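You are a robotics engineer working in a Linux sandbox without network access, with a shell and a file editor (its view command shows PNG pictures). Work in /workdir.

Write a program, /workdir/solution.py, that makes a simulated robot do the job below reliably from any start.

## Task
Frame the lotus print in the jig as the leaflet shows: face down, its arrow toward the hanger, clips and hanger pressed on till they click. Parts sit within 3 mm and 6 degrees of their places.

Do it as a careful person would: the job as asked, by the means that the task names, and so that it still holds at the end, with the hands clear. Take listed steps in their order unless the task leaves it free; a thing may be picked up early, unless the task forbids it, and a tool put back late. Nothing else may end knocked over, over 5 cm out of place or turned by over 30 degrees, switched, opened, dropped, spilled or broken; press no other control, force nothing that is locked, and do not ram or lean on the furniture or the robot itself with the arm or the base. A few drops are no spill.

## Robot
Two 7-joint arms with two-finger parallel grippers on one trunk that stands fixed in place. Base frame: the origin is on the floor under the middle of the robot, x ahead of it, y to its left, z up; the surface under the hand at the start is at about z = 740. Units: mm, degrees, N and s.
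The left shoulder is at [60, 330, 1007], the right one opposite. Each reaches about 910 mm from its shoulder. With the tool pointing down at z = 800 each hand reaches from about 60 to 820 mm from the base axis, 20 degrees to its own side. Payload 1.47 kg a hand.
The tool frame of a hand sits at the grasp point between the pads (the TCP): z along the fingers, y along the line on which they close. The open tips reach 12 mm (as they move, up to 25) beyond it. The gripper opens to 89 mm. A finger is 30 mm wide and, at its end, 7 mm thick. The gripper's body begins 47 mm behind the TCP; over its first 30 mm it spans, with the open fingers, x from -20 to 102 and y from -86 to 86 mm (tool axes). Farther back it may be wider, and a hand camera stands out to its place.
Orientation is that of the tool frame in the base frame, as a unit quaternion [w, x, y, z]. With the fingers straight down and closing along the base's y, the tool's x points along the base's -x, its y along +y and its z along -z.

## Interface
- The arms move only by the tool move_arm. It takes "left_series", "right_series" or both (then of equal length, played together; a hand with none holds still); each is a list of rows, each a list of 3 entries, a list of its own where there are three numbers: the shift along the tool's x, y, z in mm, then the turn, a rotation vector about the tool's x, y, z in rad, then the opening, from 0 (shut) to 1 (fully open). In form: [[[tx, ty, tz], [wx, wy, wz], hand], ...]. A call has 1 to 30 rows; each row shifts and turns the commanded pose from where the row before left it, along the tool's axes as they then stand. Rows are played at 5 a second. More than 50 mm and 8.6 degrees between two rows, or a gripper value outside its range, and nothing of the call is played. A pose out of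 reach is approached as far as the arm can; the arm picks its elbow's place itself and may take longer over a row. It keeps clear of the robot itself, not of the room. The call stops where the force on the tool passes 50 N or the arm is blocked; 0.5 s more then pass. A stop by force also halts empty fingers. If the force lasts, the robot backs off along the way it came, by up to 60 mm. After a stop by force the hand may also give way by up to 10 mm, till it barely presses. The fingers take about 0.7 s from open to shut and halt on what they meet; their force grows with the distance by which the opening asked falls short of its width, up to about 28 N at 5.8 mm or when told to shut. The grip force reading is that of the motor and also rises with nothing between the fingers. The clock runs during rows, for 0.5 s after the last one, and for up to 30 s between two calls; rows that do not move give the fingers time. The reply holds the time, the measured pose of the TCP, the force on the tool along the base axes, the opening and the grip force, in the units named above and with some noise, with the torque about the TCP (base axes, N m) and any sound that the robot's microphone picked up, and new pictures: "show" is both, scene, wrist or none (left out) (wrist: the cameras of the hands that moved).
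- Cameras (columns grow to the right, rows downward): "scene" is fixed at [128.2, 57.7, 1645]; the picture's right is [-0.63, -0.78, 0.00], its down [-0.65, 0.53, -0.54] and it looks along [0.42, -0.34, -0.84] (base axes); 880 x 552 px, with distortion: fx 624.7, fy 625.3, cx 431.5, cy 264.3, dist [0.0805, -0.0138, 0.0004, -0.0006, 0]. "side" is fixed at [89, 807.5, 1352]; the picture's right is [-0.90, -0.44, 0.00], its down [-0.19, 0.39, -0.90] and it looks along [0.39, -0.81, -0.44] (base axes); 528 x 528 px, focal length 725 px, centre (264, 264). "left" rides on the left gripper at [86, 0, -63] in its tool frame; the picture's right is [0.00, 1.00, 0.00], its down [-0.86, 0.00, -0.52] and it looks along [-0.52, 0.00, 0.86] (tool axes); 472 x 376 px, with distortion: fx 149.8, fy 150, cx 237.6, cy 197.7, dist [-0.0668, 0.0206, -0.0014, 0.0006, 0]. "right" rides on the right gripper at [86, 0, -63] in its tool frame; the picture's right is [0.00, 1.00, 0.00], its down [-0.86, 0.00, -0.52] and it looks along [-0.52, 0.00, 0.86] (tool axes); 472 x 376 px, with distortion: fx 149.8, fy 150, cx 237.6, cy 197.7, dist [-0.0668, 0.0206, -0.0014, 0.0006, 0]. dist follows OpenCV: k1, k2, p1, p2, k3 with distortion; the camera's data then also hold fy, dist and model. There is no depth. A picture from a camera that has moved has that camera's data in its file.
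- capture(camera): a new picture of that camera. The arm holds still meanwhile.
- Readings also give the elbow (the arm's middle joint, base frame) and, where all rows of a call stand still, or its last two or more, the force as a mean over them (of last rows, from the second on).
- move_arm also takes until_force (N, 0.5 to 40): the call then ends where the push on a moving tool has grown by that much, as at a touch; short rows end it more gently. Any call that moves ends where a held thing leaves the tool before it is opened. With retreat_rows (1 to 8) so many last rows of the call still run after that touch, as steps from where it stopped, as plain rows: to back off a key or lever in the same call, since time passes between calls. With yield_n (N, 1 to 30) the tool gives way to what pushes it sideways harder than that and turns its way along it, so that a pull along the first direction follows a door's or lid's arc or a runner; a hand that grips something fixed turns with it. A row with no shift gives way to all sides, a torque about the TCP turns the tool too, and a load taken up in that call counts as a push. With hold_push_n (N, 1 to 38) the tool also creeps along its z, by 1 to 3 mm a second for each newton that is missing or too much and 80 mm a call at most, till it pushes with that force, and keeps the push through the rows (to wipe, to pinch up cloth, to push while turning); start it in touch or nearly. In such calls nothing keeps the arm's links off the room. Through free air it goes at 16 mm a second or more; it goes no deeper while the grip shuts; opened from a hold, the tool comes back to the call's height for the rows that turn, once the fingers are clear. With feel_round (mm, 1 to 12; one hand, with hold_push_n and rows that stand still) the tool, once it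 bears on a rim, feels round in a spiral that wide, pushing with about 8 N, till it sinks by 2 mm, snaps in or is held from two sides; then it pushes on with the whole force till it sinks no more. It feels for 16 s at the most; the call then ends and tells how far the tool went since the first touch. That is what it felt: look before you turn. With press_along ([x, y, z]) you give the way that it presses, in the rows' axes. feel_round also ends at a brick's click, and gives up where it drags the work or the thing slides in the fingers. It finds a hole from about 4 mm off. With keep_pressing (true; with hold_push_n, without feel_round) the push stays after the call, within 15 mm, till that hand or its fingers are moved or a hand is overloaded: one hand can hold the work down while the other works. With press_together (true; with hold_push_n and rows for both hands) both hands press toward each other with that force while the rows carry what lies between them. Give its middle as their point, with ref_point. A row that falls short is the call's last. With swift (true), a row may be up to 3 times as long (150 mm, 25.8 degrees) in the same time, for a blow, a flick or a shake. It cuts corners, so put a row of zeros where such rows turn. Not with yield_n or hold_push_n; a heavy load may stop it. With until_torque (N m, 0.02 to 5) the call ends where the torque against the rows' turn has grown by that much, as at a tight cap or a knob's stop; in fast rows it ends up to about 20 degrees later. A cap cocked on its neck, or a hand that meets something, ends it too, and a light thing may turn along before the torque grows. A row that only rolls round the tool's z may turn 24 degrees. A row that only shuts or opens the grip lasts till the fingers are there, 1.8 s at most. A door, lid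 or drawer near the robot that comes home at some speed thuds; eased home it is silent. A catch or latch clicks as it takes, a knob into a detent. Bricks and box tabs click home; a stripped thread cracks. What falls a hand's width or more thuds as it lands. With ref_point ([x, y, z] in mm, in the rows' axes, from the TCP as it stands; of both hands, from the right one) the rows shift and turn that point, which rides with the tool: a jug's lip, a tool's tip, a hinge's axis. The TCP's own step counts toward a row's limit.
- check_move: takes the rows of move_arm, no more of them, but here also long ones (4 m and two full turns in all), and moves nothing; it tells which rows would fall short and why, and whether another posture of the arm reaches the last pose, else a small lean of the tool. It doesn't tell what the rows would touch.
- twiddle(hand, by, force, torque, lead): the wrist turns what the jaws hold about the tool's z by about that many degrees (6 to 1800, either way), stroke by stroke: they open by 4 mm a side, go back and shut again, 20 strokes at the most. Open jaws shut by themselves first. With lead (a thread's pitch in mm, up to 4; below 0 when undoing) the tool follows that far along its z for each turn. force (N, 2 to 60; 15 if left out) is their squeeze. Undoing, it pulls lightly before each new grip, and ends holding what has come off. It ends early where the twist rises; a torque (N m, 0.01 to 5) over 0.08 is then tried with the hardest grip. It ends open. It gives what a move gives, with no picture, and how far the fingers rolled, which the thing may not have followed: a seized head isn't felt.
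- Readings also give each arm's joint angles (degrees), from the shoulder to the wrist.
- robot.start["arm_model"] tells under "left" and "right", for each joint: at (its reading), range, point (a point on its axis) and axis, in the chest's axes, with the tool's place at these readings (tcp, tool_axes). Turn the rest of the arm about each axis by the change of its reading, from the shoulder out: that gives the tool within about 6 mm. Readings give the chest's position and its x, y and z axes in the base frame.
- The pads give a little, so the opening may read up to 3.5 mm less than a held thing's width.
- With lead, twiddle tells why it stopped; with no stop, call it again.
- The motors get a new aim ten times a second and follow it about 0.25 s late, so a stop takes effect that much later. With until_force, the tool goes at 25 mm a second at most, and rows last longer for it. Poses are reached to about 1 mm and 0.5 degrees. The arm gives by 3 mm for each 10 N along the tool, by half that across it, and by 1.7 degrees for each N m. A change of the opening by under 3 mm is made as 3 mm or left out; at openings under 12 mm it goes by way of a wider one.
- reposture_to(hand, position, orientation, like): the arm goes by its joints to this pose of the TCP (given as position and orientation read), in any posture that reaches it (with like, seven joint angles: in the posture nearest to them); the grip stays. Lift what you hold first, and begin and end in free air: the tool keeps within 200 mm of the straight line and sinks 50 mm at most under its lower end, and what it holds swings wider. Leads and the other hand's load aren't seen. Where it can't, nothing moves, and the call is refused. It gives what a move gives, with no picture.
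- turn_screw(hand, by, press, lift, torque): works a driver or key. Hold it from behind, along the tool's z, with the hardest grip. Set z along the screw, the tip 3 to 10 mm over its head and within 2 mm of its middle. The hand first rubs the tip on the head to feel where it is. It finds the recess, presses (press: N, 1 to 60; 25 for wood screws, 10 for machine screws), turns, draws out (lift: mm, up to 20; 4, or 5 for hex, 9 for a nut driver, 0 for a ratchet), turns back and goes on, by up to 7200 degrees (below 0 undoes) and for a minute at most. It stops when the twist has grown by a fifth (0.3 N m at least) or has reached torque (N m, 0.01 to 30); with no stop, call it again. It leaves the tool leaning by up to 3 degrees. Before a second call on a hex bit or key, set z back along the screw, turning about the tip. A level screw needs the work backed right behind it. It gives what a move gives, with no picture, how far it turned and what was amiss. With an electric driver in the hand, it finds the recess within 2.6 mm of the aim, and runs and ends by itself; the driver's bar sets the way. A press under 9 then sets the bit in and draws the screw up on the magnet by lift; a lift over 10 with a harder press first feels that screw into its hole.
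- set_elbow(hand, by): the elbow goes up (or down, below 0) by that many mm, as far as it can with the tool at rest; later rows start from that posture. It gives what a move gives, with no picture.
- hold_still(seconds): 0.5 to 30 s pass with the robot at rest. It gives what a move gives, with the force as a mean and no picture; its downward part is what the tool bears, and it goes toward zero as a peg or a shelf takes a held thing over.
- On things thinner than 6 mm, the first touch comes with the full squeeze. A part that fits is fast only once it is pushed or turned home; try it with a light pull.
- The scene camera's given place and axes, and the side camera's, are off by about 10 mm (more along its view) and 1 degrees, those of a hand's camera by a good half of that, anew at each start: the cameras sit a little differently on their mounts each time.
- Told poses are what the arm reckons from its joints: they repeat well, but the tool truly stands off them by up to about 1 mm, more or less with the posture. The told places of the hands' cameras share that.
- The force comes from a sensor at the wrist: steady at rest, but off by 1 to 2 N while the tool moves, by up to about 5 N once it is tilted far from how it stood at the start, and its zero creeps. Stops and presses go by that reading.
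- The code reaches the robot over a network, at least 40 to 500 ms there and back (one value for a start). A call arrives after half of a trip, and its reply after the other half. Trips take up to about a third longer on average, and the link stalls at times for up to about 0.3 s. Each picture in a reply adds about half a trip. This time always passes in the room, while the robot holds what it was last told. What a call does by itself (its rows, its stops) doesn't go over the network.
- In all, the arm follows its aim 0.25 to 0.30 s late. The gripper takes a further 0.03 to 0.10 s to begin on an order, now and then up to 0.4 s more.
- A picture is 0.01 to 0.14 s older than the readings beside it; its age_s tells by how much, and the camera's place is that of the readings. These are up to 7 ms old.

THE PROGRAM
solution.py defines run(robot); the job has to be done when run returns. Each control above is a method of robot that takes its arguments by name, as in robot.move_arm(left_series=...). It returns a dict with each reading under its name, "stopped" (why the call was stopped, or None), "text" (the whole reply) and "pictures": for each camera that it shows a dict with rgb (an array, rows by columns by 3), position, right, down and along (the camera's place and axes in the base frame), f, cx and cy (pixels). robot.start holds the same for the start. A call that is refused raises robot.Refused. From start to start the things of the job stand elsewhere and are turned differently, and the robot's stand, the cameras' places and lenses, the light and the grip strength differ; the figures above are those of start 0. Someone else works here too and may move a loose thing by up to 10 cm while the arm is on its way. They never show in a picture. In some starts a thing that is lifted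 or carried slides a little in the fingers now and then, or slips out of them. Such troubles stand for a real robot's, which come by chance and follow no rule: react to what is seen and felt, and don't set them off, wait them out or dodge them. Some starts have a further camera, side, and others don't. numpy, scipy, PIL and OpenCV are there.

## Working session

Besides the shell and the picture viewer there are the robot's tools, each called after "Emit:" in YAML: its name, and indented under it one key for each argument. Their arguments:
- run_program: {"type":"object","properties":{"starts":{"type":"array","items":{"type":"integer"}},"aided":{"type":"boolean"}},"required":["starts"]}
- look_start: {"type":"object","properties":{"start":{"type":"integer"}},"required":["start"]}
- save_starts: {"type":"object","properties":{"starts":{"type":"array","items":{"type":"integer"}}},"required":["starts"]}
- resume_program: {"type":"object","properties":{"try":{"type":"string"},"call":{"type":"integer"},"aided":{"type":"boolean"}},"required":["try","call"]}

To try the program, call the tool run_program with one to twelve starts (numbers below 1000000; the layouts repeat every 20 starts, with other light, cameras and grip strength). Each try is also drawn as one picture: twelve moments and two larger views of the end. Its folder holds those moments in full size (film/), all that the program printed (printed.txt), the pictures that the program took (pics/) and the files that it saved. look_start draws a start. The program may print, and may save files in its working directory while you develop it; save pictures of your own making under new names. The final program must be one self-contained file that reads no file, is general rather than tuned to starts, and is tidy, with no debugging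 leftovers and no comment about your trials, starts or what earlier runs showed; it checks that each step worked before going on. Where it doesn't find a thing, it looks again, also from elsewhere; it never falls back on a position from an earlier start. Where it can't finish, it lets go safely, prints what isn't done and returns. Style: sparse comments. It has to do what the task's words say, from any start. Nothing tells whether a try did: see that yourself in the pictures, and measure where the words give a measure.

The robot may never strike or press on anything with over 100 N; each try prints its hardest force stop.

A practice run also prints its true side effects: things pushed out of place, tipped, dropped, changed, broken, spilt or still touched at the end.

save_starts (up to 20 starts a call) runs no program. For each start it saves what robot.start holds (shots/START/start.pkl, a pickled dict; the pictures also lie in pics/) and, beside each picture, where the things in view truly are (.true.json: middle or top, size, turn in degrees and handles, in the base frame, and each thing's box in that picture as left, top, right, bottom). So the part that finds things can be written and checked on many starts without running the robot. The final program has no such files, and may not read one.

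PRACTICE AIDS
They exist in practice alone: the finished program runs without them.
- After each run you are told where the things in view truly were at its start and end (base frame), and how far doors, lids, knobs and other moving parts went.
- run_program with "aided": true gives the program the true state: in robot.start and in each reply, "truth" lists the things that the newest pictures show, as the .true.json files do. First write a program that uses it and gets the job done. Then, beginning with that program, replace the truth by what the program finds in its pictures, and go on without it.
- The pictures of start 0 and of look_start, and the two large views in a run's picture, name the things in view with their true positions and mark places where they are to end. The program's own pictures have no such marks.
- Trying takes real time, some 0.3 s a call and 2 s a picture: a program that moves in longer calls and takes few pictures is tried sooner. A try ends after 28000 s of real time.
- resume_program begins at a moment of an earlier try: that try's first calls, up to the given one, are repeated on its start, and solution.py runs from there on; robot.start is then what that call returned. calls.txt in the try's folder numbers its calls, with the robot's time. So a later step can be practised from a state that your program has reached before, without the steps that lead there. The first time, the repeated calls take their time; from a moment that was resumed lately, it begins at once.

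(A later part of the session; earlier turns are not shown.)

```bash
cd /workdir && cat src/p4_find.py src/p5_grasp.py
```

```text
def ramp(value, low, high):
    return np.clip((value - low) / (high - low), 0, 1)


def top_view(views, colour_test, points, scene=(), unseen=0.0):
    return pooled([view.sample(colour_test(*chroma(view.image)), points, scene) for view in views], unseen)


def rough_mount(views):
    """Shift of the camera on its mount, from where the dark open fingers stand in the pictures."""
    lightest = np.log(np.max([view.rgb.max(2) for view in views], 0) + 10.0).astype(np.float32)
    view, T = views[0], inv(MOUNT)
    points, uv, normals = view.outline(view.pads, T, [(view.knuckles, T)], 6)
    across = np.arange(-20, 21, 1.6)
    shifts = np.array(list(itertools.product(across, across, np.arange(-32, 33, 1.6))))
    uv = view.pixels(apply(T, points) - shifts[:, None]).astype(np.float32)
    outer, inner = (cv2.remap(lightest, *(uv + s * normals.astype(np.float32)).transpose(2, 0, 1), cv2.INTER_LINEAR,
                              borderMode=cv2.BORDER_REPLICATE) for s in (2.5, -2.5))
    return shifts[np.minimum(outer - inner, 0.6).mean(1).argmax()]


def rough_jig(views):
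    points = grid(shift(z=TABLE + JIG_FLOOR / 2), (220, 860), (-620, 140), 2.5)
    a = pooled([view.sample(chroma(view.image)[0], points) for view in views], np.nan)
    layer = np.nan_to_num(ramp(-a, *-np.nanpercentile(a, (35, 5))), nan=0.3)
    outline = np.array(rect(-136.9, 136.9, -111.5, 111.5))
    best = match_outline(layer, points, outline, range(-30, 31, 3))[0][1]
    score, T = match_outline(layer, points, outline, yaw_of(best) + np.arange(-2, 2.1))[0]
    return T @ shift(z=JIG_FLOOR / 2) if score > 0.55 else None


def nearby(T, reach):
    """A pose, then others round it, as starts for a fit."""
    return [T] + [T @ shift(*(reach * np.array(d))) for d in ((1, 1), (-1, -1), (1, -1), (-1, 1), (2, 0), (-2, 0), (0, 2), (0, -2))]


def fit_camera_and_jig(views):
    """Finds the camera's mount, its colour gain and the jig together; returns the jig, or None."""
    lens, offset = views[0].lens, rough_mount([view for view in views if view.width > WIDE - 4])
    lens["told"][:3, 3] = np.mean([(inv(view.reading) @ view.told)[:3, 3] for view in views], 0)
    lens["mount"] = MOUNT @ shift(*offset)
    rough = rough_jig(views)

    def model(x, view):
        C = inv(nudge(MOUNT, x))
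        T = C @ inv(view.tool) @ nudge(jig, x[6:])
        return [(JIG_BASE, T), (JIG_BLOCKS, T), (view.pads, C), (view.knuckles, C)]

    for jig in nearby(rough, 2.5) if rough is not None else ():
        x = np.r_[offset, np.zeros(9)]
        for radii, spacing in ((6, 5, 4), 8), ((3, 2, 1.5, 1.2), 4):
            x, share, _ = fit(views, model, [8, 8, 12, 1, 1, 1, 5, 5, 3, 0.02, 0.02, 2], (), radii, spacing, x, passive=1)
        log('calibrate', x, share)  #dbg
        if min(share[0], share[2]) > 0.75:
            lens["mount"], jig = nudge(MOUNT, x), nudge(jig, x[6:])
            table = grid(jig @ shift(z=-JIG_FLOOR), (150, 185), (-110, 110), 4)
            colour = np.nanmedian([view.sample(view.rgb, table) for view in views], axis=(0, 1, 2))
            lens["gain"] = (np.array([130, 150, 153]) / colour).astype(np.float32)
            return jig
    return None


def fit_jig(views, jig, scene=(), radii=(5, 3, 2, 1.5, 1.2)):
    return fit_pose(views, [JIG_BASE, JIG_BLOCKS], jig, [4, 4, 0.3, 0.02, 0.02, 2], scene, radii=radii, spacing=4)


def is_bar(a, b, light):
    return ramp(a, 0.15, 0.3) * ramp(b, 0.1, 0.25)


def bar_outline(half):
    return np.array([(-half, 0), (half, 0), (half - 31, 31), (31 - half, 31)]) - (0, 15)


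def fit_bar(views, body, T, scene=(), radii=(5, 3, 2, 1.5, 1.2)):
    return fit_pose(views, [body], T, [5, 5, 1, 1, 0.3, 3], scene, radii=radii, spacing=3)


def find_bars(views, jig, halves):
    """The loose bars beside the jig, as (half length, pose), of those that are wanted."""
    points = grid(shift(*jig[:2, 3], jig[2, 3] - JIG_FLOOR + BOARD_HEIGHT + 10), (-290, 330), (40, 620), 2)
    layer = top_view(views, is_bar, points)
    layer[JIG_BASE.distance(jig @ shift(z=-6), points * (1, 1, 0) + Z * (jig[2, 3] - 12)) < 4] = 0
    found, halves = [], list(halves)
    for _ in range(len(halves) + 2):
        if not halves:
            break
        best = match_outline(layer, points, bar_outline(SHORT), range(-40, 41, 4))[0][1]
        band = (abs(apply(inv(best), points)[..., :2]) < (170, 26)).all(-1)
        tries = []
        for half in set(halves):
            guess = match_outline(layer * band, points, bar_outline(half), yaw_of(best) + np.arange(-3, 3.1))[0][1]
            for flip in 0, 180:
                T, share, _ = fit_bar(views, BARS[half], guess @ flat(0, 0, -10, flip) @ shift(y=-15), [(BARS[h], U) for h, U in found])
                tries.append((share, half, T))
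        share, half, T = max(tries, key=lambda item: item[0] + 0.06 * (item[1] == LONG))
        layer[(abs(apply(inv(T), points)[..., :2] - (0, 16)) < (half + 8, 21)).all(-1)] = 0
        log('bar', half, P(T), np.round([t[0] for t in tries], 2))  #dbg
        if share > 0.75:
            found.append((half, T))
            halves.remove(half)
    return found


def find_fallen_bar(views, bar, others, ground, scene):
    """Pose of a bar that may have come down anyhow near its last place, or None."""
    half = bar.body.corners[:, 0].max()
    points = grid(shift(*bar.middle[:2], TABLE + 26), (-240, 240), (-240, 240), 2)
    layer = top_view(views, is_bar, points)
    for other in others:
        layer[other.body.distance(other.T, points * (1, 1, 0) + Z * other.middle[2]) < 4] = 0.3
    foot, tries = grid(shift(), (12 - half, half - 11), (2, 31), 4).reshape(-1, 3), []
    for _, rough in match_outline(layer, points, bar_outline(half), range(0, 360, 4))[:3]:
        for flip in 0, 180:
            T = ground.resting(rough @ turn(Z * flip) @ shift(y=-15), foot)
            tries.append(fit_pose(views, [bar.body], T, [6, 6, 5, 8, 3, 3], scene, radii=(7, 5, 3, 2, 1.5, 1.2), spacing=3))
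    T, share, _ = max(tries, key=lambda item: item[1])
    log('fallen bar', P(T), np.round([t[1] for t in tries], 2))  #dbg
    return T if share > 0.6 else None


def pin_contrast(views, T):
    """How much the middle of a short bar stands out from its grain."""
    points = grid(T @ shift(0, PIN_INSET, BAR_HEIGHT + 3.5), (-14, 14.5), (-2.5, 3), 1)
    contrast = []
    for view in views:
        patch = view.sample(view.image, points)
        contrast.append(np.linalg.norm(patch - np.median(patch, 0), axis=2)[11:18].max())
    return np.nansum(contrast) / max(np.isfinite(contrast).sum(), 1)


def sheet_pose(rack, name, slid=0.0):
    return rack @ shift(SHEET_X + slid, SLOTS[name])


def fit_rack(views, rack, sheets, scene=(), radii=(7, 5, 3, 2, 1.5, 1.2)):
    """Refits the rack; sheets tells how far each sheet in it has been slid along its rails."""
    opaque = [name for name in sheets if name != "pane"]

    def model(x, view):
        T = view.seen(nudge(rack, x))
        return [(PLATE, T)] + [(SHEETS[name], sheet_pose(T, name, sheets[name] + slid) @ turn(X * lean))
                               for name, (slid, lean) in zip(opaque, x[6:].reshape(-1, 2))]

    x, share, tried = fit(views, model, [6, 6, 0.5, 0.02, 0.02, 3] + [0.5, 1.5] * len(opaque), scene, radii, 4)
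    return nudge(rack, x), share @ tried / max(tried.sum(), 1), tried.sum()


def room_behind(views, rack, name, scene):
    """How far a sheet can slide back over table that is seen to be bare."""
    points = grid(rack @ shift(0, SLOTS[name], -PLATE_HEIGHT), (176, 262), (-10, 11), 2)
    bare = top_view(views, lambda a, b, light: ramp(-a, 0.04, 0.1), points, scene).mean(1) > 0.5
    return 173 + 2 * np.r_[bare, False].argmin() - SHEET_X - SHEET_HALF


def find_rack(views, jig, sheets):
    points = grid(shift(*jig[:2, 3], jig[2, 3] - JIG_FLOOR + PLATE_HEIGHT), (-330, 360), (-600, -40), 3)
    layers = [view.sample(ramp(chroma(view.image)[0], -0.09, -0.03), points) for view in views]
    layer = np.nan_to_num(np.fmin.reduce(layers), nan=0.3)
    layer[JIG_BASE.distance(jig, points) < 2] = 0
    outline = np.array(rect(-159, 159, -124, 124))
    best = match_outline(layer, points, outline, range(-30, 31, 3), 15)[0][1]
    for start in nearby(best, 6):
        rack, share, _ = fit_rack(views, start, sheets)
        log('rack', P(start), P(rack), share)  #dbg
        if share > 0.6:
            return rack
    return None


def is_clip(a, b, light):
    darker = cv2.morphologyEx(light, cv2.MORPH_BLACKHAT, np.ones((31, 31)))
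    return ramp(darker, 0.12, 0.4) * ramp(-light, -4.75, -4.35) * ramp(a, -0.15, -0.1) * ramp(-a - b, -0.5, -0.25)


LOOKS = {"key": lambda a, b, light: ramp(a - 0.6 * np.maximum(b, 0), 0.15, 0.45), "clip": is_clip,
         "hanger": lambda a, b, light: ramp(b - 0.6 * a, 0.3, 0.6) * ramp(b - 1.8 * a, -0.05, 0.1)}


def part_middle(kind):
    return np.array([{"key": 0.0, "clip": 5.0, "hanger": 8.0}[kind], 0.0, 0.0])


def spot_parts(views, kind, points, scene):
    """Places on the ground points where the views agree on this kind's colour, as (strength, point), best first."""
    layers = []
    for view in views:
        weight = np.linalg.norm(points - view.camera[:3, 3], axis=-1) ** -1.5 * 200 ** 1.5
        layers.append((view.sample(LOOKS[kind](*chroma(view.image)), points, scene), weight))
    total = sum(np.nan_to_num(layer) * weight for layer, weight in layers)
    layer = (total / (0.15 + sum(np.isfinite(layer) * weight for layer, weight in layers))).astype(np.float32)
    step = np.linalg.norm(points[1, 0, :2] - points[0, 0, :2])
    layer = cv2.GaussianBlur(layer, (0, 0), 3 / step) - 0.6 * cv2.GaussianBlur(layer, (0, 0), 12 / step)
    found = []
    while len(found) < 8 and layer.max() > 0.15:
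        at = np.unravel_index(layer.argmax(), layer.shape)
        found.append((float(layer[at]), points[at]))
        layer[np.linalg.norm((points - points[at])[..., :2], axis=-1) < (13 if kind == "key" else 19)] = 0
    return found


def attitudes(kind):
    """The ways in which a small part may lie, as (rotation, how unusual that is)."""
    if kind == "key":
        level = [(0, 0), (90, 0), (0, 90)]
        tipped = [(30, 0), (60, 0)] + [(roll, 25) for roll in range(0, 180, 30)] + [(roll, 55) for roll in range(0, 180, 45)]
    else:
        level = [(0, 0), (180, 0), (90, 0), (-90, 0)]
        tipped = [(0, 22), (0, -22), (180, 35), (180, -25), (0, -75), (0, 75)]
        tipped += [(side * roll, pitch) for side in (1, -1) for roll, pitch in ((90, 28), (90, -28), (45, 0), (135, 0))]
    return [(turn(Z * yaw) @ turn(Y * pitch) @ turn(X * roll), odd)
            for odd, ways in ((0, level), (1, tipped)) for roll, pitch in ways
            for yaw in range(0, 180 if kind == "key" and not odd else 360, 20 if odd else 12)]


class Patch:
    """The piece of a picture round a point, as evidence per pixel for a small part of one kind."""

    def __init__(self, view, kind, point, scene):
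        self.view, self.body = view, PARTS[kind]
        distance = np.linalg.norm(point - view.camera[:3, 3])
        self.size = int(np.ptp(view.project(point + 26 * np.r_[np.eye(3), -np.eye(3)]), axis=0).max()) + 1
        self.slack = self.size // 4
        self.corner = view.project(point).round() - self.size // 2
        uv = self.corner + np.stack(np.meshgrid(*[np.arange(-self.slack, self.size + self.slack)] * 2), -1)
        a, b, light = chroma(view.image)
        feature = {"key": a, "clip": -light, "hanger": b}[kind]
        slope = np.array(np.gradient(feature))
        slope /= np.sqrt((slope ** 2).sum(0) + 0.05 ** 2)
        layer = 2 * LOOKS[kind](a, b, light) - 1 - 3 * (np.gradient(slope[0], axis=0) + np.gradient(slope[1], axis=1))
        layer = cv2.remap(np.where(view.blind(2), 0, layer).astype(np.float32), *uv.astype(np.float32).transpose(2, 0, 1), cv2.INTER_NEAREST)
        rays = view.rays(uv[::2, ::2])
        hidden = np.min([body.depth(view.seen(T), rays) for body, T in scene] + [np.full(len(rays), np.inf)], 0) < distance - 10
        hidden = cv2.resize(hidden.reshape(len(uv[::2]), -1).astype(np.uint8), layer.shape, interpolation=cv2.INTER_NEAREST)
        self.layer = layer * (cv2.dilate(hidden, np.ones((3, 3))) == 0)
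        self.to_camera = inv(view.camera)

    def silhouette(self, T):
        mask = np.zeros((3 * self.size,) * 2, np.uint8)
        uv = (((self.view.pixels(apply(self.to_camera @ T, self.body.corners)) - self.corner) * 3 + 1) * 8).astype(np.int32)
        for corners in np.split(uv, np.cumsum([len(V) for V in self.body.prisms])[:-1]):
            cv2.fillConvexPoly(mask, cv2.convexHull(corners), 255, shift=3)
        return cv2.resize(mask, (self.size,) * 2, interpolation=cv2.INTER_AREA).astype(np.float32) / 255

    def evidence(self, T):
        """Evidence for pose T, and the most that its size allows."""
        mask = self.silhouette(T)
        return np.array([(mask * self.layer[self.slack:-self.slack, self.slack:-self.slack]).sum(), mask.sum()])


def find_part(views, kind, point, scene, ground):
    """Pose of a small part near a point, and how sure that is (about 1 and up for a real one)."""
    views = [view for view in views if view.shows(point, scene)]
    views = sorted(views, key=lambda view: np.linalg.norm(view.camera[:3, 3] - point))[:4]
    patches = [Patch(view, kind, point, scene) for view in views]
    if not patches:
        return None, 0.0
    across = np.arange(-11, 11.1)
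    shifts = np.array(list(itertools.product(across, across, (-4.5, -1.5, 1.5, 4.5)))).reshape(len(across), -1, 3)
    moved = [(view.project(point + shifts) - view.project(point) + patch.slack).astype(np.float32) for view, patch in zip(views, patches)]
    tries = []
    for R, odd in attitudes(kind):
        T = shift(*point) @ R @ shift(*-part_middle(kind))
        score = sum(cv2.remap(cv2.matchTemplate(patch.layer, patch.silhouette(T), cv2.TM_CCORR), uv[..., 0], uv[..., 1], cv2.INTER_LINEAR)
                    for patch, uv in zip(patches, moved))
        tries.append((score.max() * (1 - 0.01 * odd), odd, shift(*shifts.reshape(-1, 3)[score.argmax()]) @ T))
    tries.sort(key=lambda item: -item[0])
    results = []
    for _, odd, T in [item for item in tries if item[1]][:5] + [item for item in tries if not item[1]][:4]:
        for spread in (10, 10), (0.01, 8 if kind != "key" and abs(T[2, 2]) < 0.5 else 0.01):
            U = fit_lying(views, kind, T, scene, spread)
            evidence, area = np.array([patch.evidence(U) for patch in patches]).T
            points = apply(U, WIRES[kind])
            gap = min((points[:, 2] - ground.height(points, 1)).min(), 8)
            usual = not odd and spread[0] < 1
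            results.append((evidence.sum() * (1 + 0.03 * usual - 0.03 * np.clip(gap - 1.5, 0, 6)), evidence / (area + 1), U))
            if odd:
                break
    _, sure, T = max(results, key=lambda item: item[0])
    log('part', kind, P(T), sure)  #dbg
    return T, float(np.sort(sure)[len(sure) // 3])


def fit_lying(views, kind, T, scene, spread):
    """Edge fit of a small part that turns freely about the vertical, and by the spreads about its level axes."""
    level = flat(*T[:3, 3], yaw_of(T))

    def place(x):
        return nudge(level, x) @ inv(level) @ T

    x, _, _ = fit(views, lambda x, view: [(PARTS[kind], view.seen(place(x)))], [3, 3, 3, *spread, 12], scene, (3, 2, 1.5), 2)
    return place(x)


Grip = collections.namedtuple("Grip", "tool in_hand width opening direct", defaults=(True,))


class Thing:
    def __init__(self, kind, body, T):
        self.kind, self.body, self.T = kind, body, T
        self.grip = self.in_hand = None

    @property
    def middle(self):
        return apply(self.T, self.body.corners.mean(0))


def bar_grip(offset, side, pitch, depth):
    """Tool pose in a bar's axes that has the pads' lowest corner at an offset along it and a depth under its top."""
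    T = hand((0, 0, 0), side, pitch)
    corner = apply(T, (-15 * np.sign(pitch), 0, tip_reach(BAR_WIDTH)))
    return shift(*(np.array([offset, BAR_WIDTH / 2, BAR_HEIGHT - depth]) - corner)) @ T


def bar_grips(bar, seat, relief):
    """Yields the grips, best first, with room for the hand both where the bar lies and at its seat."""
    half = bar.body.corners[:, 0].max()
    options = []
    for side, forward, pitch, depth in itertools.product((0, 180), np.arange(40 - half, half - 39, 12), (0, 10, -10, 20, -20), (9, 6.5)):
        G = bar_grip(forward * (1 if side else -1), side, pitch, depth)
        hard = max(strain(bar.T @ G), strain(shift(z=40) @ bar.T @ G), strain(seat @ G))
        if hard < 1:
            options.append((abs(forward - max(half - 95, 0)) / 30 + abs(pitch) / 8 + 4 * hard + 9 - depth, G))
    for _, G in sorted(options, key=lambda item: item[0]):
        if min(relief.hand_gap(bar.T @ G, BAR_WIDTH + 11, 2), relief.hand_gap(seat @ G, BAR_WIDTH + 6, 1)) > 0.7:
            yield Grip(bar.T @ G, inv(G), BAR_WIDTH, BAR_WIDTH + 11)


def pinches(kind):
    """Ways to pinch a small part, in its axes: the closing line, the width and where the pads can bear."""
    square = np.array(list(itertools.product(np.linspace(-6, 6, 5), repeat=2)))
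    if kind == "key":
        flanks = [(x, 0, z) for x in (-9, 9) for z in np.linspace(-6, 6, 5)]
        return [(X, 18, np.insert(square, 0, 0, 1)), (Y, 12, np.array(flanks)), (Z, 12, np.insert(square * (1.4, 0.7), 2, 0, 1))]
    end, hub = PARTS[kind].corners[:, 0].max(), np.outer(np.linspace(-7, 7, 8), Z)
    return [(apply(turn(Z * angle), Y), 14, hub) for angle in range(0, 180, 15)] + [
        (Z, 14, np.c_[np.r_[disc(0, 0, 6.5, 12), disc(0, 0, 3, 6)], np.zeros(18)]),
        (X, end + 7, np.array([((end - 7) / 2, y, -6) for y in (-2, 0, 2)]))]


def pad_faces(width):
    x, z = np.meshgrid(np.linspace(-15.5, 15.5, 17), tip_reach(width) - np.arange(0, 20, 2.0))
    return np.concatenate([np.c_[x.ravel(), np.full(x.size, side * width / 2), z.ravel()] for side in (1, -1)])


def tipping(kind, in_hand):
    """The tool pitch at which to set a held part down, and its tilt from upright then."""
    pitches = np.arange(-20, 66, 2.5)
    up = in_hand[0, 2] * np.sin(np.radians(pitches)) - in_hand[2, 2] * np.cos(np.radians(pitches))
    tilts = np.degrees(np.arccos(np.clip(abs(up) if kind == "key" else up, -1, 1)))
    best = (tilts + 0.05 * abs(pitches)).argmin()
    return pitches[best], tilts[best]


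def is_upright(part):
    return min(tilt_of(part.T), 180 - tilt_of(part.T) if part.kind == "key" else 180) < 8


def pinch_options(part, relief):
    """Yields (cost, tool pose, the part's pose in the hand, width, whether the pads hold it true)."""
    for axis, width, patch in pinches(part.kind):
        across, patch = part.T[:3, :3] @ axis, apply(part.T, patch)
        for y, pitch in itertools.product((across, -across) if abs(across[2]) < 0.36 else (), (0, 12, -12, 24, -24, 36)):
            R = np.eye(4)
            R[:3, 0] = unit(np.cross(y, -Z))
            R[:3, 1:3] = np.c_[y, np.cross(R[:3, 0], y)]
            R = R @ turn(Y * pitch)
            local = apply(inv(R), patch)
            for roll in (0, 9, -9, 18, -18) if part.kind == "key" else (0,):
                middle = shift(*patch.mean(0))
                rolled = middle @ R @ turn(X * roll) @ inv(middle @ R)
                near = rolled @ middle @ R @ shift(z=-32)
                hard = strain(near)
                if hard >= 1 or relief.gap([near @ shift(x) for x in (-13, 0, 13)], housing_points(width), 0).max() < 0:
                    continue
                for slide, bite in itertools.product((0, 5, -5, 9, -9, 13, -13, 17, -17), (3, 4.5, 6, 8, 10, 12)):
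                    x, tip = local[:, 0].mean() - slide, local[:, 2].min() + bite
                    inset = np.minimum(tip - local[:, 2], 15 - abs(local[:, 0] - x))
                    if inset.max() < 2.5 + abs(roll) / 6:
                        continue
                    true = not (width == 12 and np.ptp(local[inset > 0.5][:, ::2], axis=0).max() < 13)
                    T = R @ shift(x, local[:, 1].mean(), tip - tip_reach(width))
                    cost = (abs(pitch) + abs(slide) + 4 * abs(roll)) / 12 + 3 * hard + 9 / inset.max()
                    yield cost + 2 * (width > 20) + 12 * abs(y[2]) + 2 * (not true), rolled @ T, inv(T) @ part.T, width, true


def part_grips(part, relief, can_seat):
    """Yields the grips of a small part, best first: those that let it be seated at once, then those that let it be set upright."""
    options = []
    for cost, T, in_hand, width, true in pinch_options(part, relief):
        pitch, tilt = tipping(part.kind, in_hand)
        down, corners = turn(Y * pitch)[2, :3], np.array([(x, 0, tip_reach(width)) for x in (-15, 15)])
        sticks_out = (apply(in_hand, part.body.corners) @ down).max() - (corners @ down).max()
        direct = bool(true and is_upright(part) and sticks_out > 4.5)
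        detour = 10 + max(3 - sticks_out, 0) / 2 + (tilt / 10 if tilt < 33 else 12 + 10 * (tilt > 125))
        options += [(cost, T, in_hand, width, True)] * direct + [(cost + detour, T, in_hand, width, False)]
    options.sort(key=lambda item: item[0])
    for slack, play in (1.5, 8), (1.0, 5):
        for cost, T, in_hand, width, direct in options:
            way = [T @ shift(z=-back) for back in (0, 12, 30)]
            if (relief.gap(T, finger_points(width + play), round(slack)) > slack and relief.gap(way, housing_points(width + play), 4).min() > 4
                    and part.body.distance(in_hand, pad_faces(width + 4)).min() > 1.7 and (not direct or can_seat(in_hand))):
                yield Grip(T, in_hand, width, width + play, direct)
```

```bash
cd /workdir && cat src/p6_job.py
```

```text
# Seats in the jig's axes.
BAR_SEATS = {"right bar": ("long bar", flat(0, -SHORT, 0)), "left bar": ("long bar", flat(0, SHORT, 0, 180)),
             "near bar": ("plain short bar", flat(-LONG, 0, 0, -90)), "far bar": ("pinned short bar", flat(LONG, 0, 0, 90))}
CORNERS = {"near right": (-1, -1), "near left": (-1, 1), "far right": (1, -1), "far left": (1, 1)}
PART_SEATS = {f"{name} key": ("key", flat(x * (LONG - 14), y * (SHORT - 14), BAR_HEIGHT - 6, -45 * x * y)) for name, (x, y) in CORNERS.items()}
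PART_SEATS |= {f"{name} clip": ("clip", flat(x * 45, y * (SHORT - PIN_INSET), BAR_HEIGHT + 7, -90 * y)) for name, (x, y) in CORNERS.items()}
PART_SEATS["hanger"] = "hanger", flat(LONG - PIN_INSET, 0, BAR_HEIGHT + 7)
LAYERS = ("pane", "mount", "print", "backing")
LIP, REBATE_X, REBATE_Y = 4.0, LONG - BAR_WIDTH, SHORT - BAR_WIDTH
RAKE_END = -62.0
BOARD = Body([box(-155, 155, -140, 140, -BOARD_HEIGHT, 0)])
LEAFLET = Body([box(190 + 10 * k, 600, -420, 420, -12, 17.3 * k + 5) for k in range(17)])
WALL = Body([box(-600, 600, -700, -335, -8, 900)])
SHEET_ROOM = Body([box(-SHEET_HALF - 1.5, SHEET_HALF + 1.5, -6, 6, 0, SHEET_HEIGHT + 1)])


class Bench:
    """What is known of the things on the table, and the looks that keep it up to date."""

    def __init__(self, robot):
        self.arm = Arm(robot)
        self.jig = self.rack = self.board = None
        self.standing, self.room, self.loose, self.seated = dict.fromkeys(SLOTS, 0.0), {}, [], {}

    def fixtures(self):
        scene = [(JIG_BASE, self.jig), (JIG_BLOCKS, self.jig)]
        return scene + ([] if self.rack is None else [(PLATE, self.rack), (RAILS, self.rack)])

    def things(self, without=None):
        for thing, seat in self.seated.values():
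            thing.T = self.jig @ seat
        if self.arm.held:
            self.arm.held.T = self.arm.pose @ self.arm.held.in_hand
        things = self.loose + [thing for thing, _ in self.seated.values()]
        return [(thing.body, thing.T) for thing in things if thing is not without]

    def opaque_sheets(self):
        return [(SHEETS[name], sheet_pose(self.rack, name, slid)) for name, slid in self.standing.items() if name != "pane" and self.rack is not None]

    def scene(self, without=None):
        """All that can hide a thing."""
        return self.fixtures() + self.opaque_sheets() + self.things(without)

    def bars(self, without=None):
        return [thing for thing in self.loose + [thing for thing, _ in self.seated.values()] if "bar" in thing.kind and thing is not without]

    def ground(self, without=None):
        """All that a loose thing may lie on."""
        scene = self.fixtures() + [(thing.body, self.jig @ seat) for thing, seat in self.seated.values() if thing.kind not in PARTS]
        scene += [(bar.body, bar.T) for bar in self.bars(without) if bar in self.loose]
        return Relief(scene + ([] if self.board is None else [(BOARD, self.board)]), self.jig[2, 3] - JIG_FLOOR)

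    def relief(self, without=None):
        """All that the hand must keep clear of."""
        if self.jig is None:
            return Relief([(LEAFLET, shift(450, -260, TABLE + JIG_FLOOR))], TABLE + 160)
        scene = self.fixtures() + self.things(without if self.arm.held is None else self.arm.held)
        scene += [(PIN, thing.T @ shift(x, PIN_INSET, BAR_HEIGHT)) for thing in self.loose + [thing for thing, _ in self.seated.values()]
                  if thing is not without and thing is not self.arm.held for x in PINS.get(thing.kind, ())]
        if self.rack is None:
            scene += [(Body([box(-200, 200, -600, -160, 0, 130)]), self.jig), (LEAFLET, shift(*self.jig[:3, 3]))]
        else:
            scene += [(SHEET_ROOM, sheet_pose(self.rack, name, slid)) for name, slid in self.standing.items()]
            scene += [(WALL, shift(*self.rack[:3, 3])), (LEAFLET, shift(min(self.jig[0, 3], self.rack[0, 3]), self.rack[1, 3] + 270, self.jig[2, 3]))]
        if self.board is not None:
            scene.append((BOARD, self.board))
        return Relief(scene, self.jig[2, 3] - JIG_FLOOR + (30 if self.board is None else 0))

    def see(self, target, yaw, height, back=40, pitch=5, width=WIDE):
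        """Takes a picture of a target from about there, or from as near to that as the arm goes easily."""
        relief, options = self.relief(), []
        for swing, nearer in itertools.product((0, 20, -20, 45, -45), (0, 40, -40, 80, 120)):
            T = viewpoint(target + nearer * unit((SHOULDER - target) * (1, 1, 0)), yaw + swing, height, back, pitch)
            lift = max(12 - relief.hand_gap(T, width, 8, self.arm.load()), 0)
            T = shift(z=lift) @ T
            options.append((abs(swing) + abs(nearer) + lift + 200 * max(strain(T) - 0.5, 0), T))
        return self.arm.travel(min(options, key=lambda item: item[0])[1], relief, None if self.arm.held else width, look=True)

    def calibrate(self):
        """Finds the jig, and on it how the camera sits on the hand."""
        for y in -260, -100, -420, -260:
            self.jig = None
            self.jig = rough_jig([self.see(np.array([490, y, TABLE]), 180, 400, 20, 15)])
            if self.jig is None:
                continue
            stations = (180, 230, 40, 15, WIDE), (120, 220, 50, 10, 40), (65, 170, 50, -5, WIDE), (215, 140, 60, 0, 16), (270, 160, 40, 0, WIDE)
            self.jig = fit_camera_and_jig([self.see(self.jig[:3, 3], *station) for station in stations])
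            if self.jig is not None:
                return
        raise Trouble("the jig is not to be found")

    def sight_jig(self, view):
        """Refits the jig in a picture; tells whether it is still about where it was."""
        jig, share, tried = fit_jig([view], self.jig, self.fixtures()[2:] + self.opaque_sheets() + self.things())
        log('jig', (inv(self.jig) @ jig)[:3, 3], share, tried)  #dbg
        if share > 0.55 and tried > 40:
            self.jig = jig
            return True
        return False

    def find_jig(self):
        for yaw in 180, 230, 130:
            view = self.see(self.jig[:3, 3], yaw, 300, 50, 10)
            if self.sight_jig(view):
                return
            before, rough = self.jig, rough_jig([view])
            for self.jig in nearby(rough, 4) if rough is not None else ():
                if self.sight_jig(view):
                    return
            self.jig = before
        raise Trouble("the jig is not to be found")

    def find_rack(self):
        for y, yaw in (-280, 180), (-200, 220), (-340, 150):
            views = [self.see(self.jig[:3, 3] + (dx, y, 0), yaw + swing, 360, 60, 10) for dx, swing in ((0, 0), (-90, 40))]
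            rack = find_rack(views, self.jig, self.standing)
            if rack is not None:
                self.rack = rack
                return
        raise Trouble("the rack is not to be found")

    def sight_rack(self, views):
        """Refits the rack in some pictures; if it has been moved, finds it anew and gives up the step."""
        rack, share, tried = fit_rack(views, self.rack, self.standing, self.fixtures()[:2] + self.things(), (4, 3, 2, 1.5, 1.2))
        log('rack', (inv(self.rack) @ rack)[:3, 3], share, tried)  #dbg
        if share < 0.4 and tried > 40:
            self.find_rack()
            raise Trouble("the rack has been moved")
        self.rack = rack

    def find_bars(self):
        kinds = [kind for name, (kind, _) in BAR_SEATS.items() if name not in self.seated]
        halves = [LONG if kind == "long bar" else SHORT for kind in kinds]
        for dy, swing in (0, 0), (-90, -50), (50, 30):
            views = [self.see(self.jig[:3, 3] + (dx, y + dy, 0), yaw + swing, height, back, 10)
                     for dx, y, yaw, height, back in ((0, 290, 200, 330, 70), (-20, 260, 270, 280, 40))]
            found = find_bars(views, self.jig, halves)
            if len(found) == len(halves):
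                break
        else:
            raise Trouble("a bar is not to be found")
        found.sort(key=lambda item: (-item[0], pin_contrast(views, item[1])))
        self.loose = [thing for thing in self.loose if thing.kind in PARTS] + [Thing(kind, BARS[half], T) for kind, (half, T) in zip(kinds, found)]
        if self.board is None:
            middles = [bar.middle for bar in self.loose if bar.kind not in PARTS]
            self.board = flat(*np.median(middles, 0)[:2], self.jig[2, 3] - JIG_FLOOR + BOARD_HEIGHT, np.median([wrap(yaw_of(T), 180) for _, T in found]))
        for bar in self.bars():
            if bar in self.loose and abs(bar.T[2, 3] - self.board[2, 3]) < 3:
                bar.T = flat(*bar.T[:2, 3], self.board[2, 3], yaw_of(bar.T))

    def find_fallen_bar(self, bar):
        """Looks for a bar round the place where it was last."""
        for swing in 0, 50, -50:
            views = [self.see(bar.middle * (1, 1, 0) + Z * self.jig[2, 3], yaw + swing, height, 60, 10) for yaw, height in ((170, 300), (260, 240))]
            self.sight_jig(views[0])
            T = find_fallen_bar(views, bar, self.bars(bar), self.ground(bar), self.scene(bar))
            if T is not None:
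                bar.T = T
                return
        self.find_bars()

    def find_parts(self):
        """Looks for the loose small parts round the rack."""
        yaw = yaw_of(self.rack)
        if self.standing:
            stations = [(SHEET_X, y, 180, 235, 20, 10) for y in (140, 60, 0, -60, -150)]
        else:
            stations = [(SHEET_X, y, 180, 200, 30, 5) for y in (130, 0, -140)]
        stations += [(-100, -130, 130, 200, 50, 5), (-120, 0, 200, 200, 20, 5), (-110, 120, 270, 200, 50, 5)]
        views = [self.see(apply(self.rack, (x, y, 0)), yaw + swing, *rest) for x, y, swing, *rest in stations]
        self.loose = [thing for thing in self.loose if thing.kind not in PARTS or apply(inv(self.rack), thing.middle)[1] > 200]
        self.sight_rack(views)
        self.room = self.room or {name: room_behind(views, self.rack, name, self.scene()) for name in self.standing}
        for kind in COUNTS:
            self.collect(views, kind, grid(self.rack, (-235, 200), (-250, 200), 2))

    def look_round(self, place, kind):
        """Looks for a small part that has gone astray near a place."""
        place = np.r_[place[:2], self.jig[2, 3]]
        views = [self.see(place, yaw, height, 50, 5) for yaw, height in ((130, 210), (230, 210), (290, 260))]
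        self.collect(views, kind, grid(shift(*place), (-160, 160), (-160, 160), 2))

    def collect(self, views, kind, points):
        """Adds to the loose things the likeliest parts of a kind that the views show, as many as are missing."""
        known = self.loose + [thing for thing, _ in self.seated.values()]
        wanted = COUNTS[kind] - sum(thing.kind == kind for thing in known)
        scene, ground, found = self.scene(), self.ground(), []
        points[..., 2] = ground.height(points) + 6
        for strength, point in spot_parts(views, kind, points, self.opaque_sheets()):
            if sum(score > 0.6 for score, _ in found) >= wanted or strength < 0.3:
                break
            if any(thing.kind in PARTS and thing.body.distance(thing.T, point) < 8 for thing in known + [part for _, part in found]):
                continue
            T, sure = find_part(views, kind, point, scene, ground)
            if sure > 0.5:
                found.append((strength * sure, Thing(kind, PARTS[kind], T)))
        self.loose += [part for _, part in sorted(found, key=lambda item: -item[0])[:wanted]]

    def inspect(self, part):
        """Measures a small part from close by, from two sides."""
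        relief, point, options = self.relief(), part.middle, []
        hiding = self.opaque_sheets() + self.fixtures()
        for yaw, pitch, back in itertools.product(range(0, 360, 20), (0, 15), (45, 15)):
            T = viewpoint(point, yaw, 115, back, pitch)
            lift = max(10 - relief.hand_gap(T, WIDE), 0)
            T = shift(z=lift) @ T
            eye = apply(T, MOUNT[:3, 3])
            rays = point + [(0, 0, 3), (9, 0, 3), (-9, 0, 3), (0, 9, 3), (0, -9, 3)] - eye
            reach = np.linalg.norm(rays, axis=1)
            if strain(T) < 0.8 and all((body.depth(shift(*-eye) @ U, rays / reach[:, None]) > reach - 8).all() for body, U in hiding):
                options.append((lift + 0.2 * pitch + 0.3 * (45 - back) + 20 * strain(T), unit(point - eye), T))
        if not options:
            raise Trouble(f"the {part.kind} is out of sight")
        now = wrist_turn(self.arm.pose)
        first = min(options, key=lambda item: item[0] + 0.08 * abs(wrist_turn(item[2]) - now))
        second = min(options, key=lambda item: item[0] + 150 * abs(np.linalg.norm(item[1] - first[1]) - 0.5)
                     + 0.08 * abs(wrist_turn(item[2]) - wrist_turn(first[2])))
        views = [self.arm.travel(T, relief, WIDE, look=True) for _, _, T in (first, second)]
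        ground = self.ground()
        points = grid(shift(*point), (-30, 31), (-30, 31), 1.5)
        points[..., 2] = ground.height(points) + 6
        spots = [spot for strength, spot in spot_parts(views, part.kind, points, self.opaque_sheets()) if strength > 0.3]
        for spot in [point] + sorted(spots, key=lambda spot: apart(spot, point))[:2]:
            T, sure = find_part(views, part.kind, spot, self.scene(part), ground)
            if sure > 0.6:
                part.T = T @ turn(X * 180) if part.kind == "key" and T[2, 2] < 0 else T
                return views
        raise Lost(part)
```

```bash
cd /workdir && sed -n 1,330p src/p7_steps.py
```

```text
class Job(Bench):
    """The steps of the leaflet."""

    def pick_bar(self, kind, seat):
        """Takes the nearest bar of a kind that can be gripped, after a last look from just above it."""
        for bar in sorted((bar for bar in self.loose if bar.kind == kind), key=lambda bar: apart(bar.middle, self.jig[:3, 3])):
            grip = next(self.arm.untried(bar_grips(bar, self.jig @ seat, self.relief(bar))), None)
            if grip:
                break
        else:
            raise Trouble(f"there is no room to grip the {kind}")
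        view = self.arm.travel(shift(z=28) @ grip.tool, self.relief(), grip.opening, look=True)
        T, share, _ = fit_pose([view], [bar.body], bar.T, [5, 5, 0.3, 0.3, 0.1, 3], self.scene(bar), radii=(7, 5, 3, 2, 1.5), spacing=3)
        log('bar again', (inv(bar.T) @ T)[:3, 3], rotvec_of(inv(bar.T) @ T), share)  #dbg
        if share < 0.45:
            raise Lost(bar)
        bar.T = T
        self.arm.take(bar, grip._replace(tool=bar.T @ inv(grip.in_hand)))
        return bar

    def hover(self, place):
        """Goes to the pose place(), which hangs on where the jig is, and gives a picture that shows the jig there."""
        for _ in range(3):
            view = self.arm.travel(place(), self.relief(), look=True)
            if self.sight_jig(view):
                return view
            self.find_jig()
        raise Trouble("the jig cannot be made out")

    def sight_held(self, view, sigma, **options):
        """Refits the held thing in the hand; sigma is how far it may have slid and turned there, in tool axes."""
        held = self.arm.held
        pads = shift(z=tip_reach(held.grip) - 5)

        def in_hand(x):
            return nudge(pads, x) @ inv(pads) @ held.in_hand

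        x, share, tried = fit([view], lambda x, view: [(held.body, view.seen(view.tool @ in_hand(x)))], sigma, self.scene(held), **options)
        log('in hand', held.kind, x, share, tried)  #dbg
        if share[0] > 0.5:
            held.in_hand = in_hand(x)
        return share[0] > 0.5

    def lower_bar(self, seat):
        """Lowers the held bar wide of its neighbours, draws it in over the blocks and lays it down."""
        arm, bar = self.arm, self.arm.held

        def at(along, inward, z):
            return self.jig @ seat @ shift(along, inward, z) @ inv(bar.in_hand)

        self.sight_held(self.hover(lambda: at(0, -1.5, 24)), [3, 0.7, 0.3, 0.1, 0.1, 0.7], radii=(6, 4, 3, 2, 1.5, 1.2))
        for along, inward in (0, 0.2), (0, 1), (1, 0.8), (-1, 0.8), (0, 2), (2, 1.2), (-2, 1.2), (0, -1):
            arm.move(at(along, -1.5, 19), 10)
            arm.touch(at(along, -1.5, 10.5), at(along, inward, 10.5), at(along, inward, -3), force=2.5, step=2)
            log('bar down', (inv(self.jig @ seat) @ arm.pose @ bar.in_hand)[:3, 3], arm.force, arm.reply['right_moment'])  #dbg
            if arm.pose[2, 3] < at(0, 0, 3)[2, 3]:
                return arm.release(7)
        raise Trouble(f"the {bar.kind} does not go down into the jig")

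    def seat_bar(self, name):
        kind, seat = BAR_SEATS[name]
        for _ in range(3):
            bar = self.arm.held or self.pick_bar(kind, seat)
            self.lower_bar(seat)
            view = self.see(apply(bar.T, (0, 30, 0)), yaw_of(self.jig @ seat) + 90, 170, 0, 0)
            self.sight_jig(view)
            bar.T, share, _ = fit_pose([view], [bar.body], self.jig @ seat, [2, 2, 0.3, 0.2, 0.2, 1], self.scene(bar))
            miss = abs(apply(inv(self.jig @ seat) @ bar.T, bar.body.corners) - bar.body.corners).max()
            log('bar seated', name, (inv(self.jig @ seat) @ bar.T)[:3, 3], rotvec_of(inv(self.jig @ seat) @ bar.T), share, miss)  #dbg
            if share < 0.4:
                raise Lost(bar)
            if miss < 2.2:
                self.loose.remove(bar)
                self.seated[name] = bar, inv(self.jig) @ bar.T
                return
        raise Trouble(f"the {name} does not sit right")

    def grip_sheet(self, name, along=0.0):
        """Takes a sheet in the rack by its top edge."""
        arm, sheet = self.arm, Thing(name, SHEETS[name], None)
        G = hand((along, 0, SHEET_HEIGHT - 13 + tip_reach(THICK[name])), 180)
        self.sight_rack([arm.travel(shift(z=45) @ sheet_pose(self.rack, name, self.standing[name]) @ G, self.relief(), 44, look=True)])
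        sheet.T = sheet_pose(self.rack, name, self.standing[name])
        arm.move(shift(z=18) @ sheet.T @ G)
        arm.take(sheet, Grip(sheet.T @ G, inv(G), THICK[name], 44))
        return sheet

    def slide_sheet(self, name, goal):
        """Moves a sheet along its rails."""
        arm, start = self.arm, self.standing[name]
        sheet = self.grip_sheet(name, np.clip(10 - SHEET_X - (start + goal) / 2, -65, 65))
        before = arm.pose
        try:
            arm.touch(shift(*self.rack[:3, 0] * (goal - start)) @ before, force=5, step=5)
        finally:
            self.standing[name] = start + (arm.pose - before)[:3, 3] @ self.rack[:3, 0]
        log('slid', name, goal, self.standing[name], arm.force)  #dbg
        arm.release(44 - sheet.grip)
        arm.rise(25, 12)

    def slides_for(self, T):
        """How far to slide back the sheets that are in the way of the shut hand at T; None if there is no room for that."""
        points = apply(inv(self.rack) @ T, np.r_[finger_points(0), housing_points(0)])
        points = np.r_[points, points + 20 * Z]
        litter = np.concatenate([apply(inv(self.rack) @ part.T, WIRES[part.kind]) for part in self.loose if part.kind in PARTS])
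        slides = {}
        for name, now in self.standing.items():
            near = (abs(points[:, 1] - SLOTS[name]) < 5.5 + 0.05 * points[:, 2]) & (points[:, 2] < SHEET_HEIGHT + 5)
            least = points[near, 0].max(initial=-np.inf) + 4 - SHEET_X + SHEET_HALF
            behind = litter[(abs(litter[:, 1] - SLOTS[name]) < 5) & (litter[:, 0] > SHEET_X), 0]
            most = min(90, self.room[name], behind.min(initial=np.inf) - SHEET_X - SHEET_HALF - 3)
            if least > max(now, most):
                return None
            if least > now:
                slides[name] = min(least + 20, most)
        return slides

    def rake_plans(self, part):
        """Yields (cost, tool pose, slides) that have the slanted shut fingers behind a part in a lane, or else on it."""
        x, y, _ = apply(inv(self.rack), part.middle)
        lane, ground, shape = 60 * round(y / 60), self.ground(), np.r_[finger_points(0), housing_points(0)]
        for yaw, lean, behind, aside in itertools.product((90, 180, 270), (30, 37, 44, 51, 58), (True, False), (0, 3, -3, 10, -10)):
            R = turn(Y * -lean) @ hand((0, 0, 0), yaw)
            tips = apply(R, finger_points(0))
            spot = (x + 15 + 12 * np.tan(np.radians(lean)), lane + aside, 3.5) if behind else (x + 2, lane + aside, 11)
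            T = self.rack @ shift(*spot - tips[tips[:, 2] < tips[:, 2].min() + 0.1].mean(0)) @ R
            way = [shift(*self.rack[:3, 0] * along) @ T for along in np.linspace(0, RAKE_END - spot[0], 12)]
            hard = max(strain(way[0]), strain(way[-1]))
            slides = self.slides_for(T) if hard < 1 and ground.gap(way, shape, 2).min() > 2 else None
            if slides is not None:
                yield 3 * hard + lean / 30 + (yaw == 180) + 8 * (not behind) + abs(y - spot[1]) / 6 + 1.5 * len(slides), T, slides

    def rake(self, part):
        """Draws a part out from between the sheets with the fingertips; tells whether there was a way to try that."""
        arm, plans = self.arm, list(self.rake_plans(part))
        if not plans:
            return False
        cost, T, slides = min(plans, key=lambda plan: plan[0])
        log('rake', apply(inv(self.rack), part.middle), cost, np.round(yaw_and_lean(T)[0]), yaw_and_lean(T)[1], slides)  #dbg
        T = inv(self.rack) @ T
        for name, goal in slides.items():
            self.slide_sheet(name, goal)
        tips = apply(T, finger_points(0))
        x, _, z = tips[tips[:, 2].argmin()]

        def at(along, up):
            return self.rack @ shift(along, 0, up) @ T

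        self.sight_rack([arm.travel(at(RAKE_END - x, 24), self.relief(), 0, look=True)])
        if arm.touch(at(0, 20), force=3, step=5):
            arm.move(at(RAKE_END - x, 24), 10)
            raise Trouble("the hand does not go in between the sheets")
        touched = arm.touch(at(0, 0 if z < 5 else -6), force=2, step=2)
        up = (inv(self.rack) @ arm.pose - T)[2, 3]
        if touched and z + up > 7:
            pull = min(x - RAKE_END, 45)
            arm.play(line(arm.pose, at(-pull, up), 3), hold_push_n=3, press_along=(-arm.pose[2, :3]).tolist())
            moved = pull
        else:
            arm.touch(at(-3, up + 2 * touched), at(RAKE_END - x, up + 2 * touched), force=4, step=5)
            moved = apply(inv(self.rack), part.middle)[0] - (inv(self.rack) @ arm.pose - T)[0, 3] - x + 20
        along = (inv(self.rack) @ arm.pose - T)[0, 3]
        log('raked', touched, z + up, along, moved, arm.force)  #dbg
        arm.play(line(arm.pose, at(along + 2, 22), 8) + line(at(along + 2, 22), at(RAKE_END - x, 24), 20), 1)
        part.T = shift(*self.rack[:3, 0] * -max(moved, 0)) @ part.T
        return True

    def set_down(self):
        """Lays the held small part on the empty board, as near to upright as the wrist can tip it."""
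        arm, part = self.arm, self.arm.held
        relief, options = self.relief(), []
        pitch, _ = tipping(part.kind, part.in_hand)
        points = np.r_[arm.load(), finger_points(part.grip), finger_points(part.grip + 10)]
        for x, y, yaw in itertools.product((-70, -20, 30), (-50, 0), range(0, 360, 20)):
            spot, T = apply(self.board, (x, y, 0)), hand((0, 0, 0), yaw, pitch)
            T = shift(*(spot - apply(T, part.in_hand[:3, 3]))[:2], spot[2] - apply(T, points)[:, 2].min()) @ T
            crowd = sum(apart(thing.middle, spot) < 45 for thing in self.loose if thing is not part)
            if relief.gap(T, housing_points(part.grip + 10), 8) > 3:
                options.append((crowd + max(strain(T), strain(shift(z=40) @ T)) + apart(spot, SHOULDER) / 1000 + abs(wrist_turn(T)) / 900, T))
        if not options:
            raise Trouble(f"there is no room to lay the {part.kind} down")
        T = min(options, key=lambda item: item[0])[1]
        arm.travel(shift(z=14) @ T, relief, settle=0)
        arm.touch(shift(z=-4) @ T, force=1.5, step=2)
        log('set down', part.kind, pitch, _, arm.pose[2, 3] - T[2, 3], arm.force)  #dbg
        arm.release(12)
        arm.rise(25, 8)
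        self.loose.remove(part)
        self.loose.insert(0, part)

    def seat_poses(self, part, in_hand, seat, relief):
        """The easy tool poses, best first, that have a held part at its seat."""
        poses = [self.jig @ seat @ turn(Z * flip) @ inv(in_hand) for flip in ((0, 180) if part.kind == "key" else (0,))]
        return sorted((T for T in poses if strain(T) < 0.8 and relief.gap(T, housing_points(26), 4) > 0), key=strain)

    def choose(self, kind, grips):
        """A loose part of a kind that can be gripped, or else a part that is in the way of one."""
        for look in None, self.find_parts, lambda: self.look_round(self.jig[:3, 3], kind), lambda: self.look_round(self.board[:3, 3], kind):
            if look:
                look()
            wanted = [part for part in self.loose if part.kind == kind]
            beside = [part for part in self.loose if part.kind in PARTS and part.kind != kind and any(apart(part.middle, other.middle) < 45 for other in wanted)]
            for parts in wanted, beside:
                for part in parts:
                    if next(grips(part), None):
                        return part
                for part in parts if self.standing else ():
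                    self.inspect(part)
                    if next(grips(part), None) or self.rake(part):
                        return part
            if wanted and look:
                raise Trouble(f"no {kind} can be reached")
        raise Trouble(f"no {kind} is to be found")

    def fetch(self, kind, seat):
        """Gets a part into the hand so that it can go to its seat, setting it upright on the board first if need be."""
        arm = self.arm

        def grips(part):
            relief = self.relief(part)
            return arm.untried(part_grips(part, relief, lambda in_hand: part.kind == kind and self.seat_poses(part, in_hand, seat, relief)))

        for _ in range(7):
            part = self.choose(kind, grips)
            self.inspect(part)
            grip = next(grips(part), None)
            if grip is None:
                continue
            log('pinch', part.kind, P(part.T), grip[2:], np.round(yaw_and_lean(grip.tool)[0]), yaw_and_lean(grip.tool)[1], grip.in_hand[:3, 3])  #dbg
            view = arm.travel(grip.tool @ shift(z=-30), self.relief(), grip.opening, look=True)
            if view.shows(part.middle, self.scene(part)):
                evidence, area = Patch(view, part.kind, part.middle, self.scene(part)).evidence(part.T)
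                log('last look', part.kind, evidence / (area + 1), area)  #dbg
                if evidence < 0.1 * area:
                    raise Lost(part)
            arm.take(part, grip)
            arm.move(arm.pose @ shift(z=-30), 12, 0)
            if grip.direct:
                return part
            self.set_down()
        raise Trouble(f"no {kind} comes to lie so that it can be gripped")

    def sight_seat(self, view, kind, seat):
        """The seat of a part, as a picture shows its pocket or pin."""
        body, mark = (POCKET, shift(z=6)) if kind == "key" else (PIN, shift(z=-7))
        T, share, tried = fit_pose([view], [body], self.jig @ seat @ mark, [1.5, 1.5, 0.05, 0.01, 0.01, 1], self.things(), spacing=1.5)
        log('seat', kind, (inv(self.jig @ seat) @ T @ inv(mark))[:3, 3], yaw_of(inv(self.jig @ seat) @ T), share, tried)  #dbg
        if kind == 'key': log('halves', [(inv(T) @ fit_pose([view], [h], T, [1, 1, 0.05, 0.01, 0.01, 0.1], self.things(), spacing=1.5, radii=(2, 1.5, 1.2))[0])[:2, 3] for h in HALF_POCKETS])  #dbg
        return inv(self.jig) @ T @ inv(mark) if share > 0.5 and tried > 8 else seat

    def start_part(self, seat):
        """Starts the held part in its pocket or on its pin, trying round the place seen; gives that place."""
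        arm, part = self.arm, self.arm.held
        entry, hover = (12, 32) if part.kind == "key" else (5, 34)
        for _ in range(2):
            if not self.seat_poses(part, part.in_hand, seat, self.relief()):
                break
            view = self.hover(lambda: shift(z=hover) @ self.seat_poses(part, part.in_hand, seat, self.relief())[0])
            if not self.sight_held(view, [2, 0.5, 0.7, 1, 4, 2], spacing=1.5):
                break
            seen = self.sight_seat(view, part.kind, seat)
            goal = min((self.jig @ seen @ turn(Z * flip) @ inv(part.in_hand) for flip in (0, 180)), key=lambda T: np.linalg.norm(rotvec_of(inv(arm.pose) @ T)))
            arm.move(shift(z=entry + 7) @ goal, 10)
            for x, y in [(0, 0), (0, 0), *disc(0, 0, 0.7, 6), *disc(0, 0, 1.4, 10)]:
                arm.touch(shift(x, y, entry + 3) @ goal, shift(x, y) @ goal, force=4)
                log('start', part.kind, (inv(self.jig @ seen) @ arm.pose @ part.in_hand)[:3, 3], arm.force, arm.reply['right_moment'])  #dbg
                if arm.pose[2, 3] < goal[2, 3] + entry - 2.5:
                    return seen
                arm.rise(2.5, settle=0)
        self.set_down()
        raise Trouble(f"the {part.kind} does not find its place")

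    def feel_height(self, point, yaw=180, force=2.0, above=14):
        """Lowers the shut fingers on a point of the jig; gives how far above it they touch."""
        T = self.jig @ hand(np.asarray(point) + Z * tip_reach(0), yaw)
        self.arm.travel(shift(z=above) @ T, self.relief(), 0, 1)
        self.arm.touch(shift(z=-4) @ T, force=force)
        return self.arm.pose[2, 3] - T[2, 3]

    def seat_part(self, name):
        arm, (kind, seat) = self.arm, PART_SEATS[name]
        part = arm.held or self.fetch(kind, seat)
        seen = self.start_part(seat)
        arm.clicked = False
        if kind != "key":
            arm.press(14, 5)
            log('pushed', name, (inv(self.jig @ seen) @ arm.pose @ part.in_hand)[:3, 3], arm.force, arm.clicked)  #dbg
        arm.release(7)
        arm.rise(25, 10, look=True)
        part.T = self.jig @ seen
        top = apply(seen, (0, 0, HALF_HEIGHT[kind]))
        first = self.feel_height(top, 180, above=16)
        arm.press(32, 8)
        height = apply(inv(self.jig) @ arm.pose, (0, 0, tip_reach(0)))[2]
        log('pressed', name, first, height - top[2], arm.force, arm.clicked)  #dbg
        arm.rise(30, 15)
        view = self.see(part.middle, 180, 120, 20, 0)
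        self.sight_jig(view)
        T, share, tried = fit_pose([view], [part.body], self.jig @ seen, [1, 1, 0.5, 0.5, 0.5, 4], self.scene(part), spacing=1.5)
        log('seated', name, (inv(self.jig @ seat) @ T)[:3, 3], rotvec_of(inv(self.jig @ seat) @ T), share, tried)  #dbg
        self.loose.remove(part)
        self.seated[name] = part, seen

    def pick_sheet(self, name):
        if self.standing[name] > 10:
            self.slide_sheet(name, 0)
        sheet = self.grip_sheet(name)
        del self.standing[name]
        self.arm.rise(30, 8)
        return sheet

    def lower_sheet(self, level):
        """Stands the held sheet in the rebate, one corner first, and lets it down on one finger."""
        arm, sheet = self.arm, self.arm.held

        def standing(corner, dip=0.0, lean=0.0):
            return self.jig @ shift(*corner) @ turn(X * -lean) @ turn(Y * -dip) @ shift(SHEET_HALF) @ inv(sheet.in_hand)

        def corner():
            return apply(inv(self.jig) @ arm.pose @ sheet.in_hand, (-SHEET_HALF, 0, 0))

        # The first sheet's corner comes down inside the lip, on the jig's floor.
        inset, sunk = (12, LIP) if level == LIP else (9, 0)
        x, y = inset - REBATE_X, inset - REBATE_Y
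        self.hover(lambda: standing((x, y, BAR_HEIGHT + 16), 7))
        arm.move(standing((x, y, level + 9), 7), 8, 0)
        arm.touch(standing((x, y, level - sunk - 7), 7), force=1.5, step=1)
        floor = corner()[2] + sunk
```

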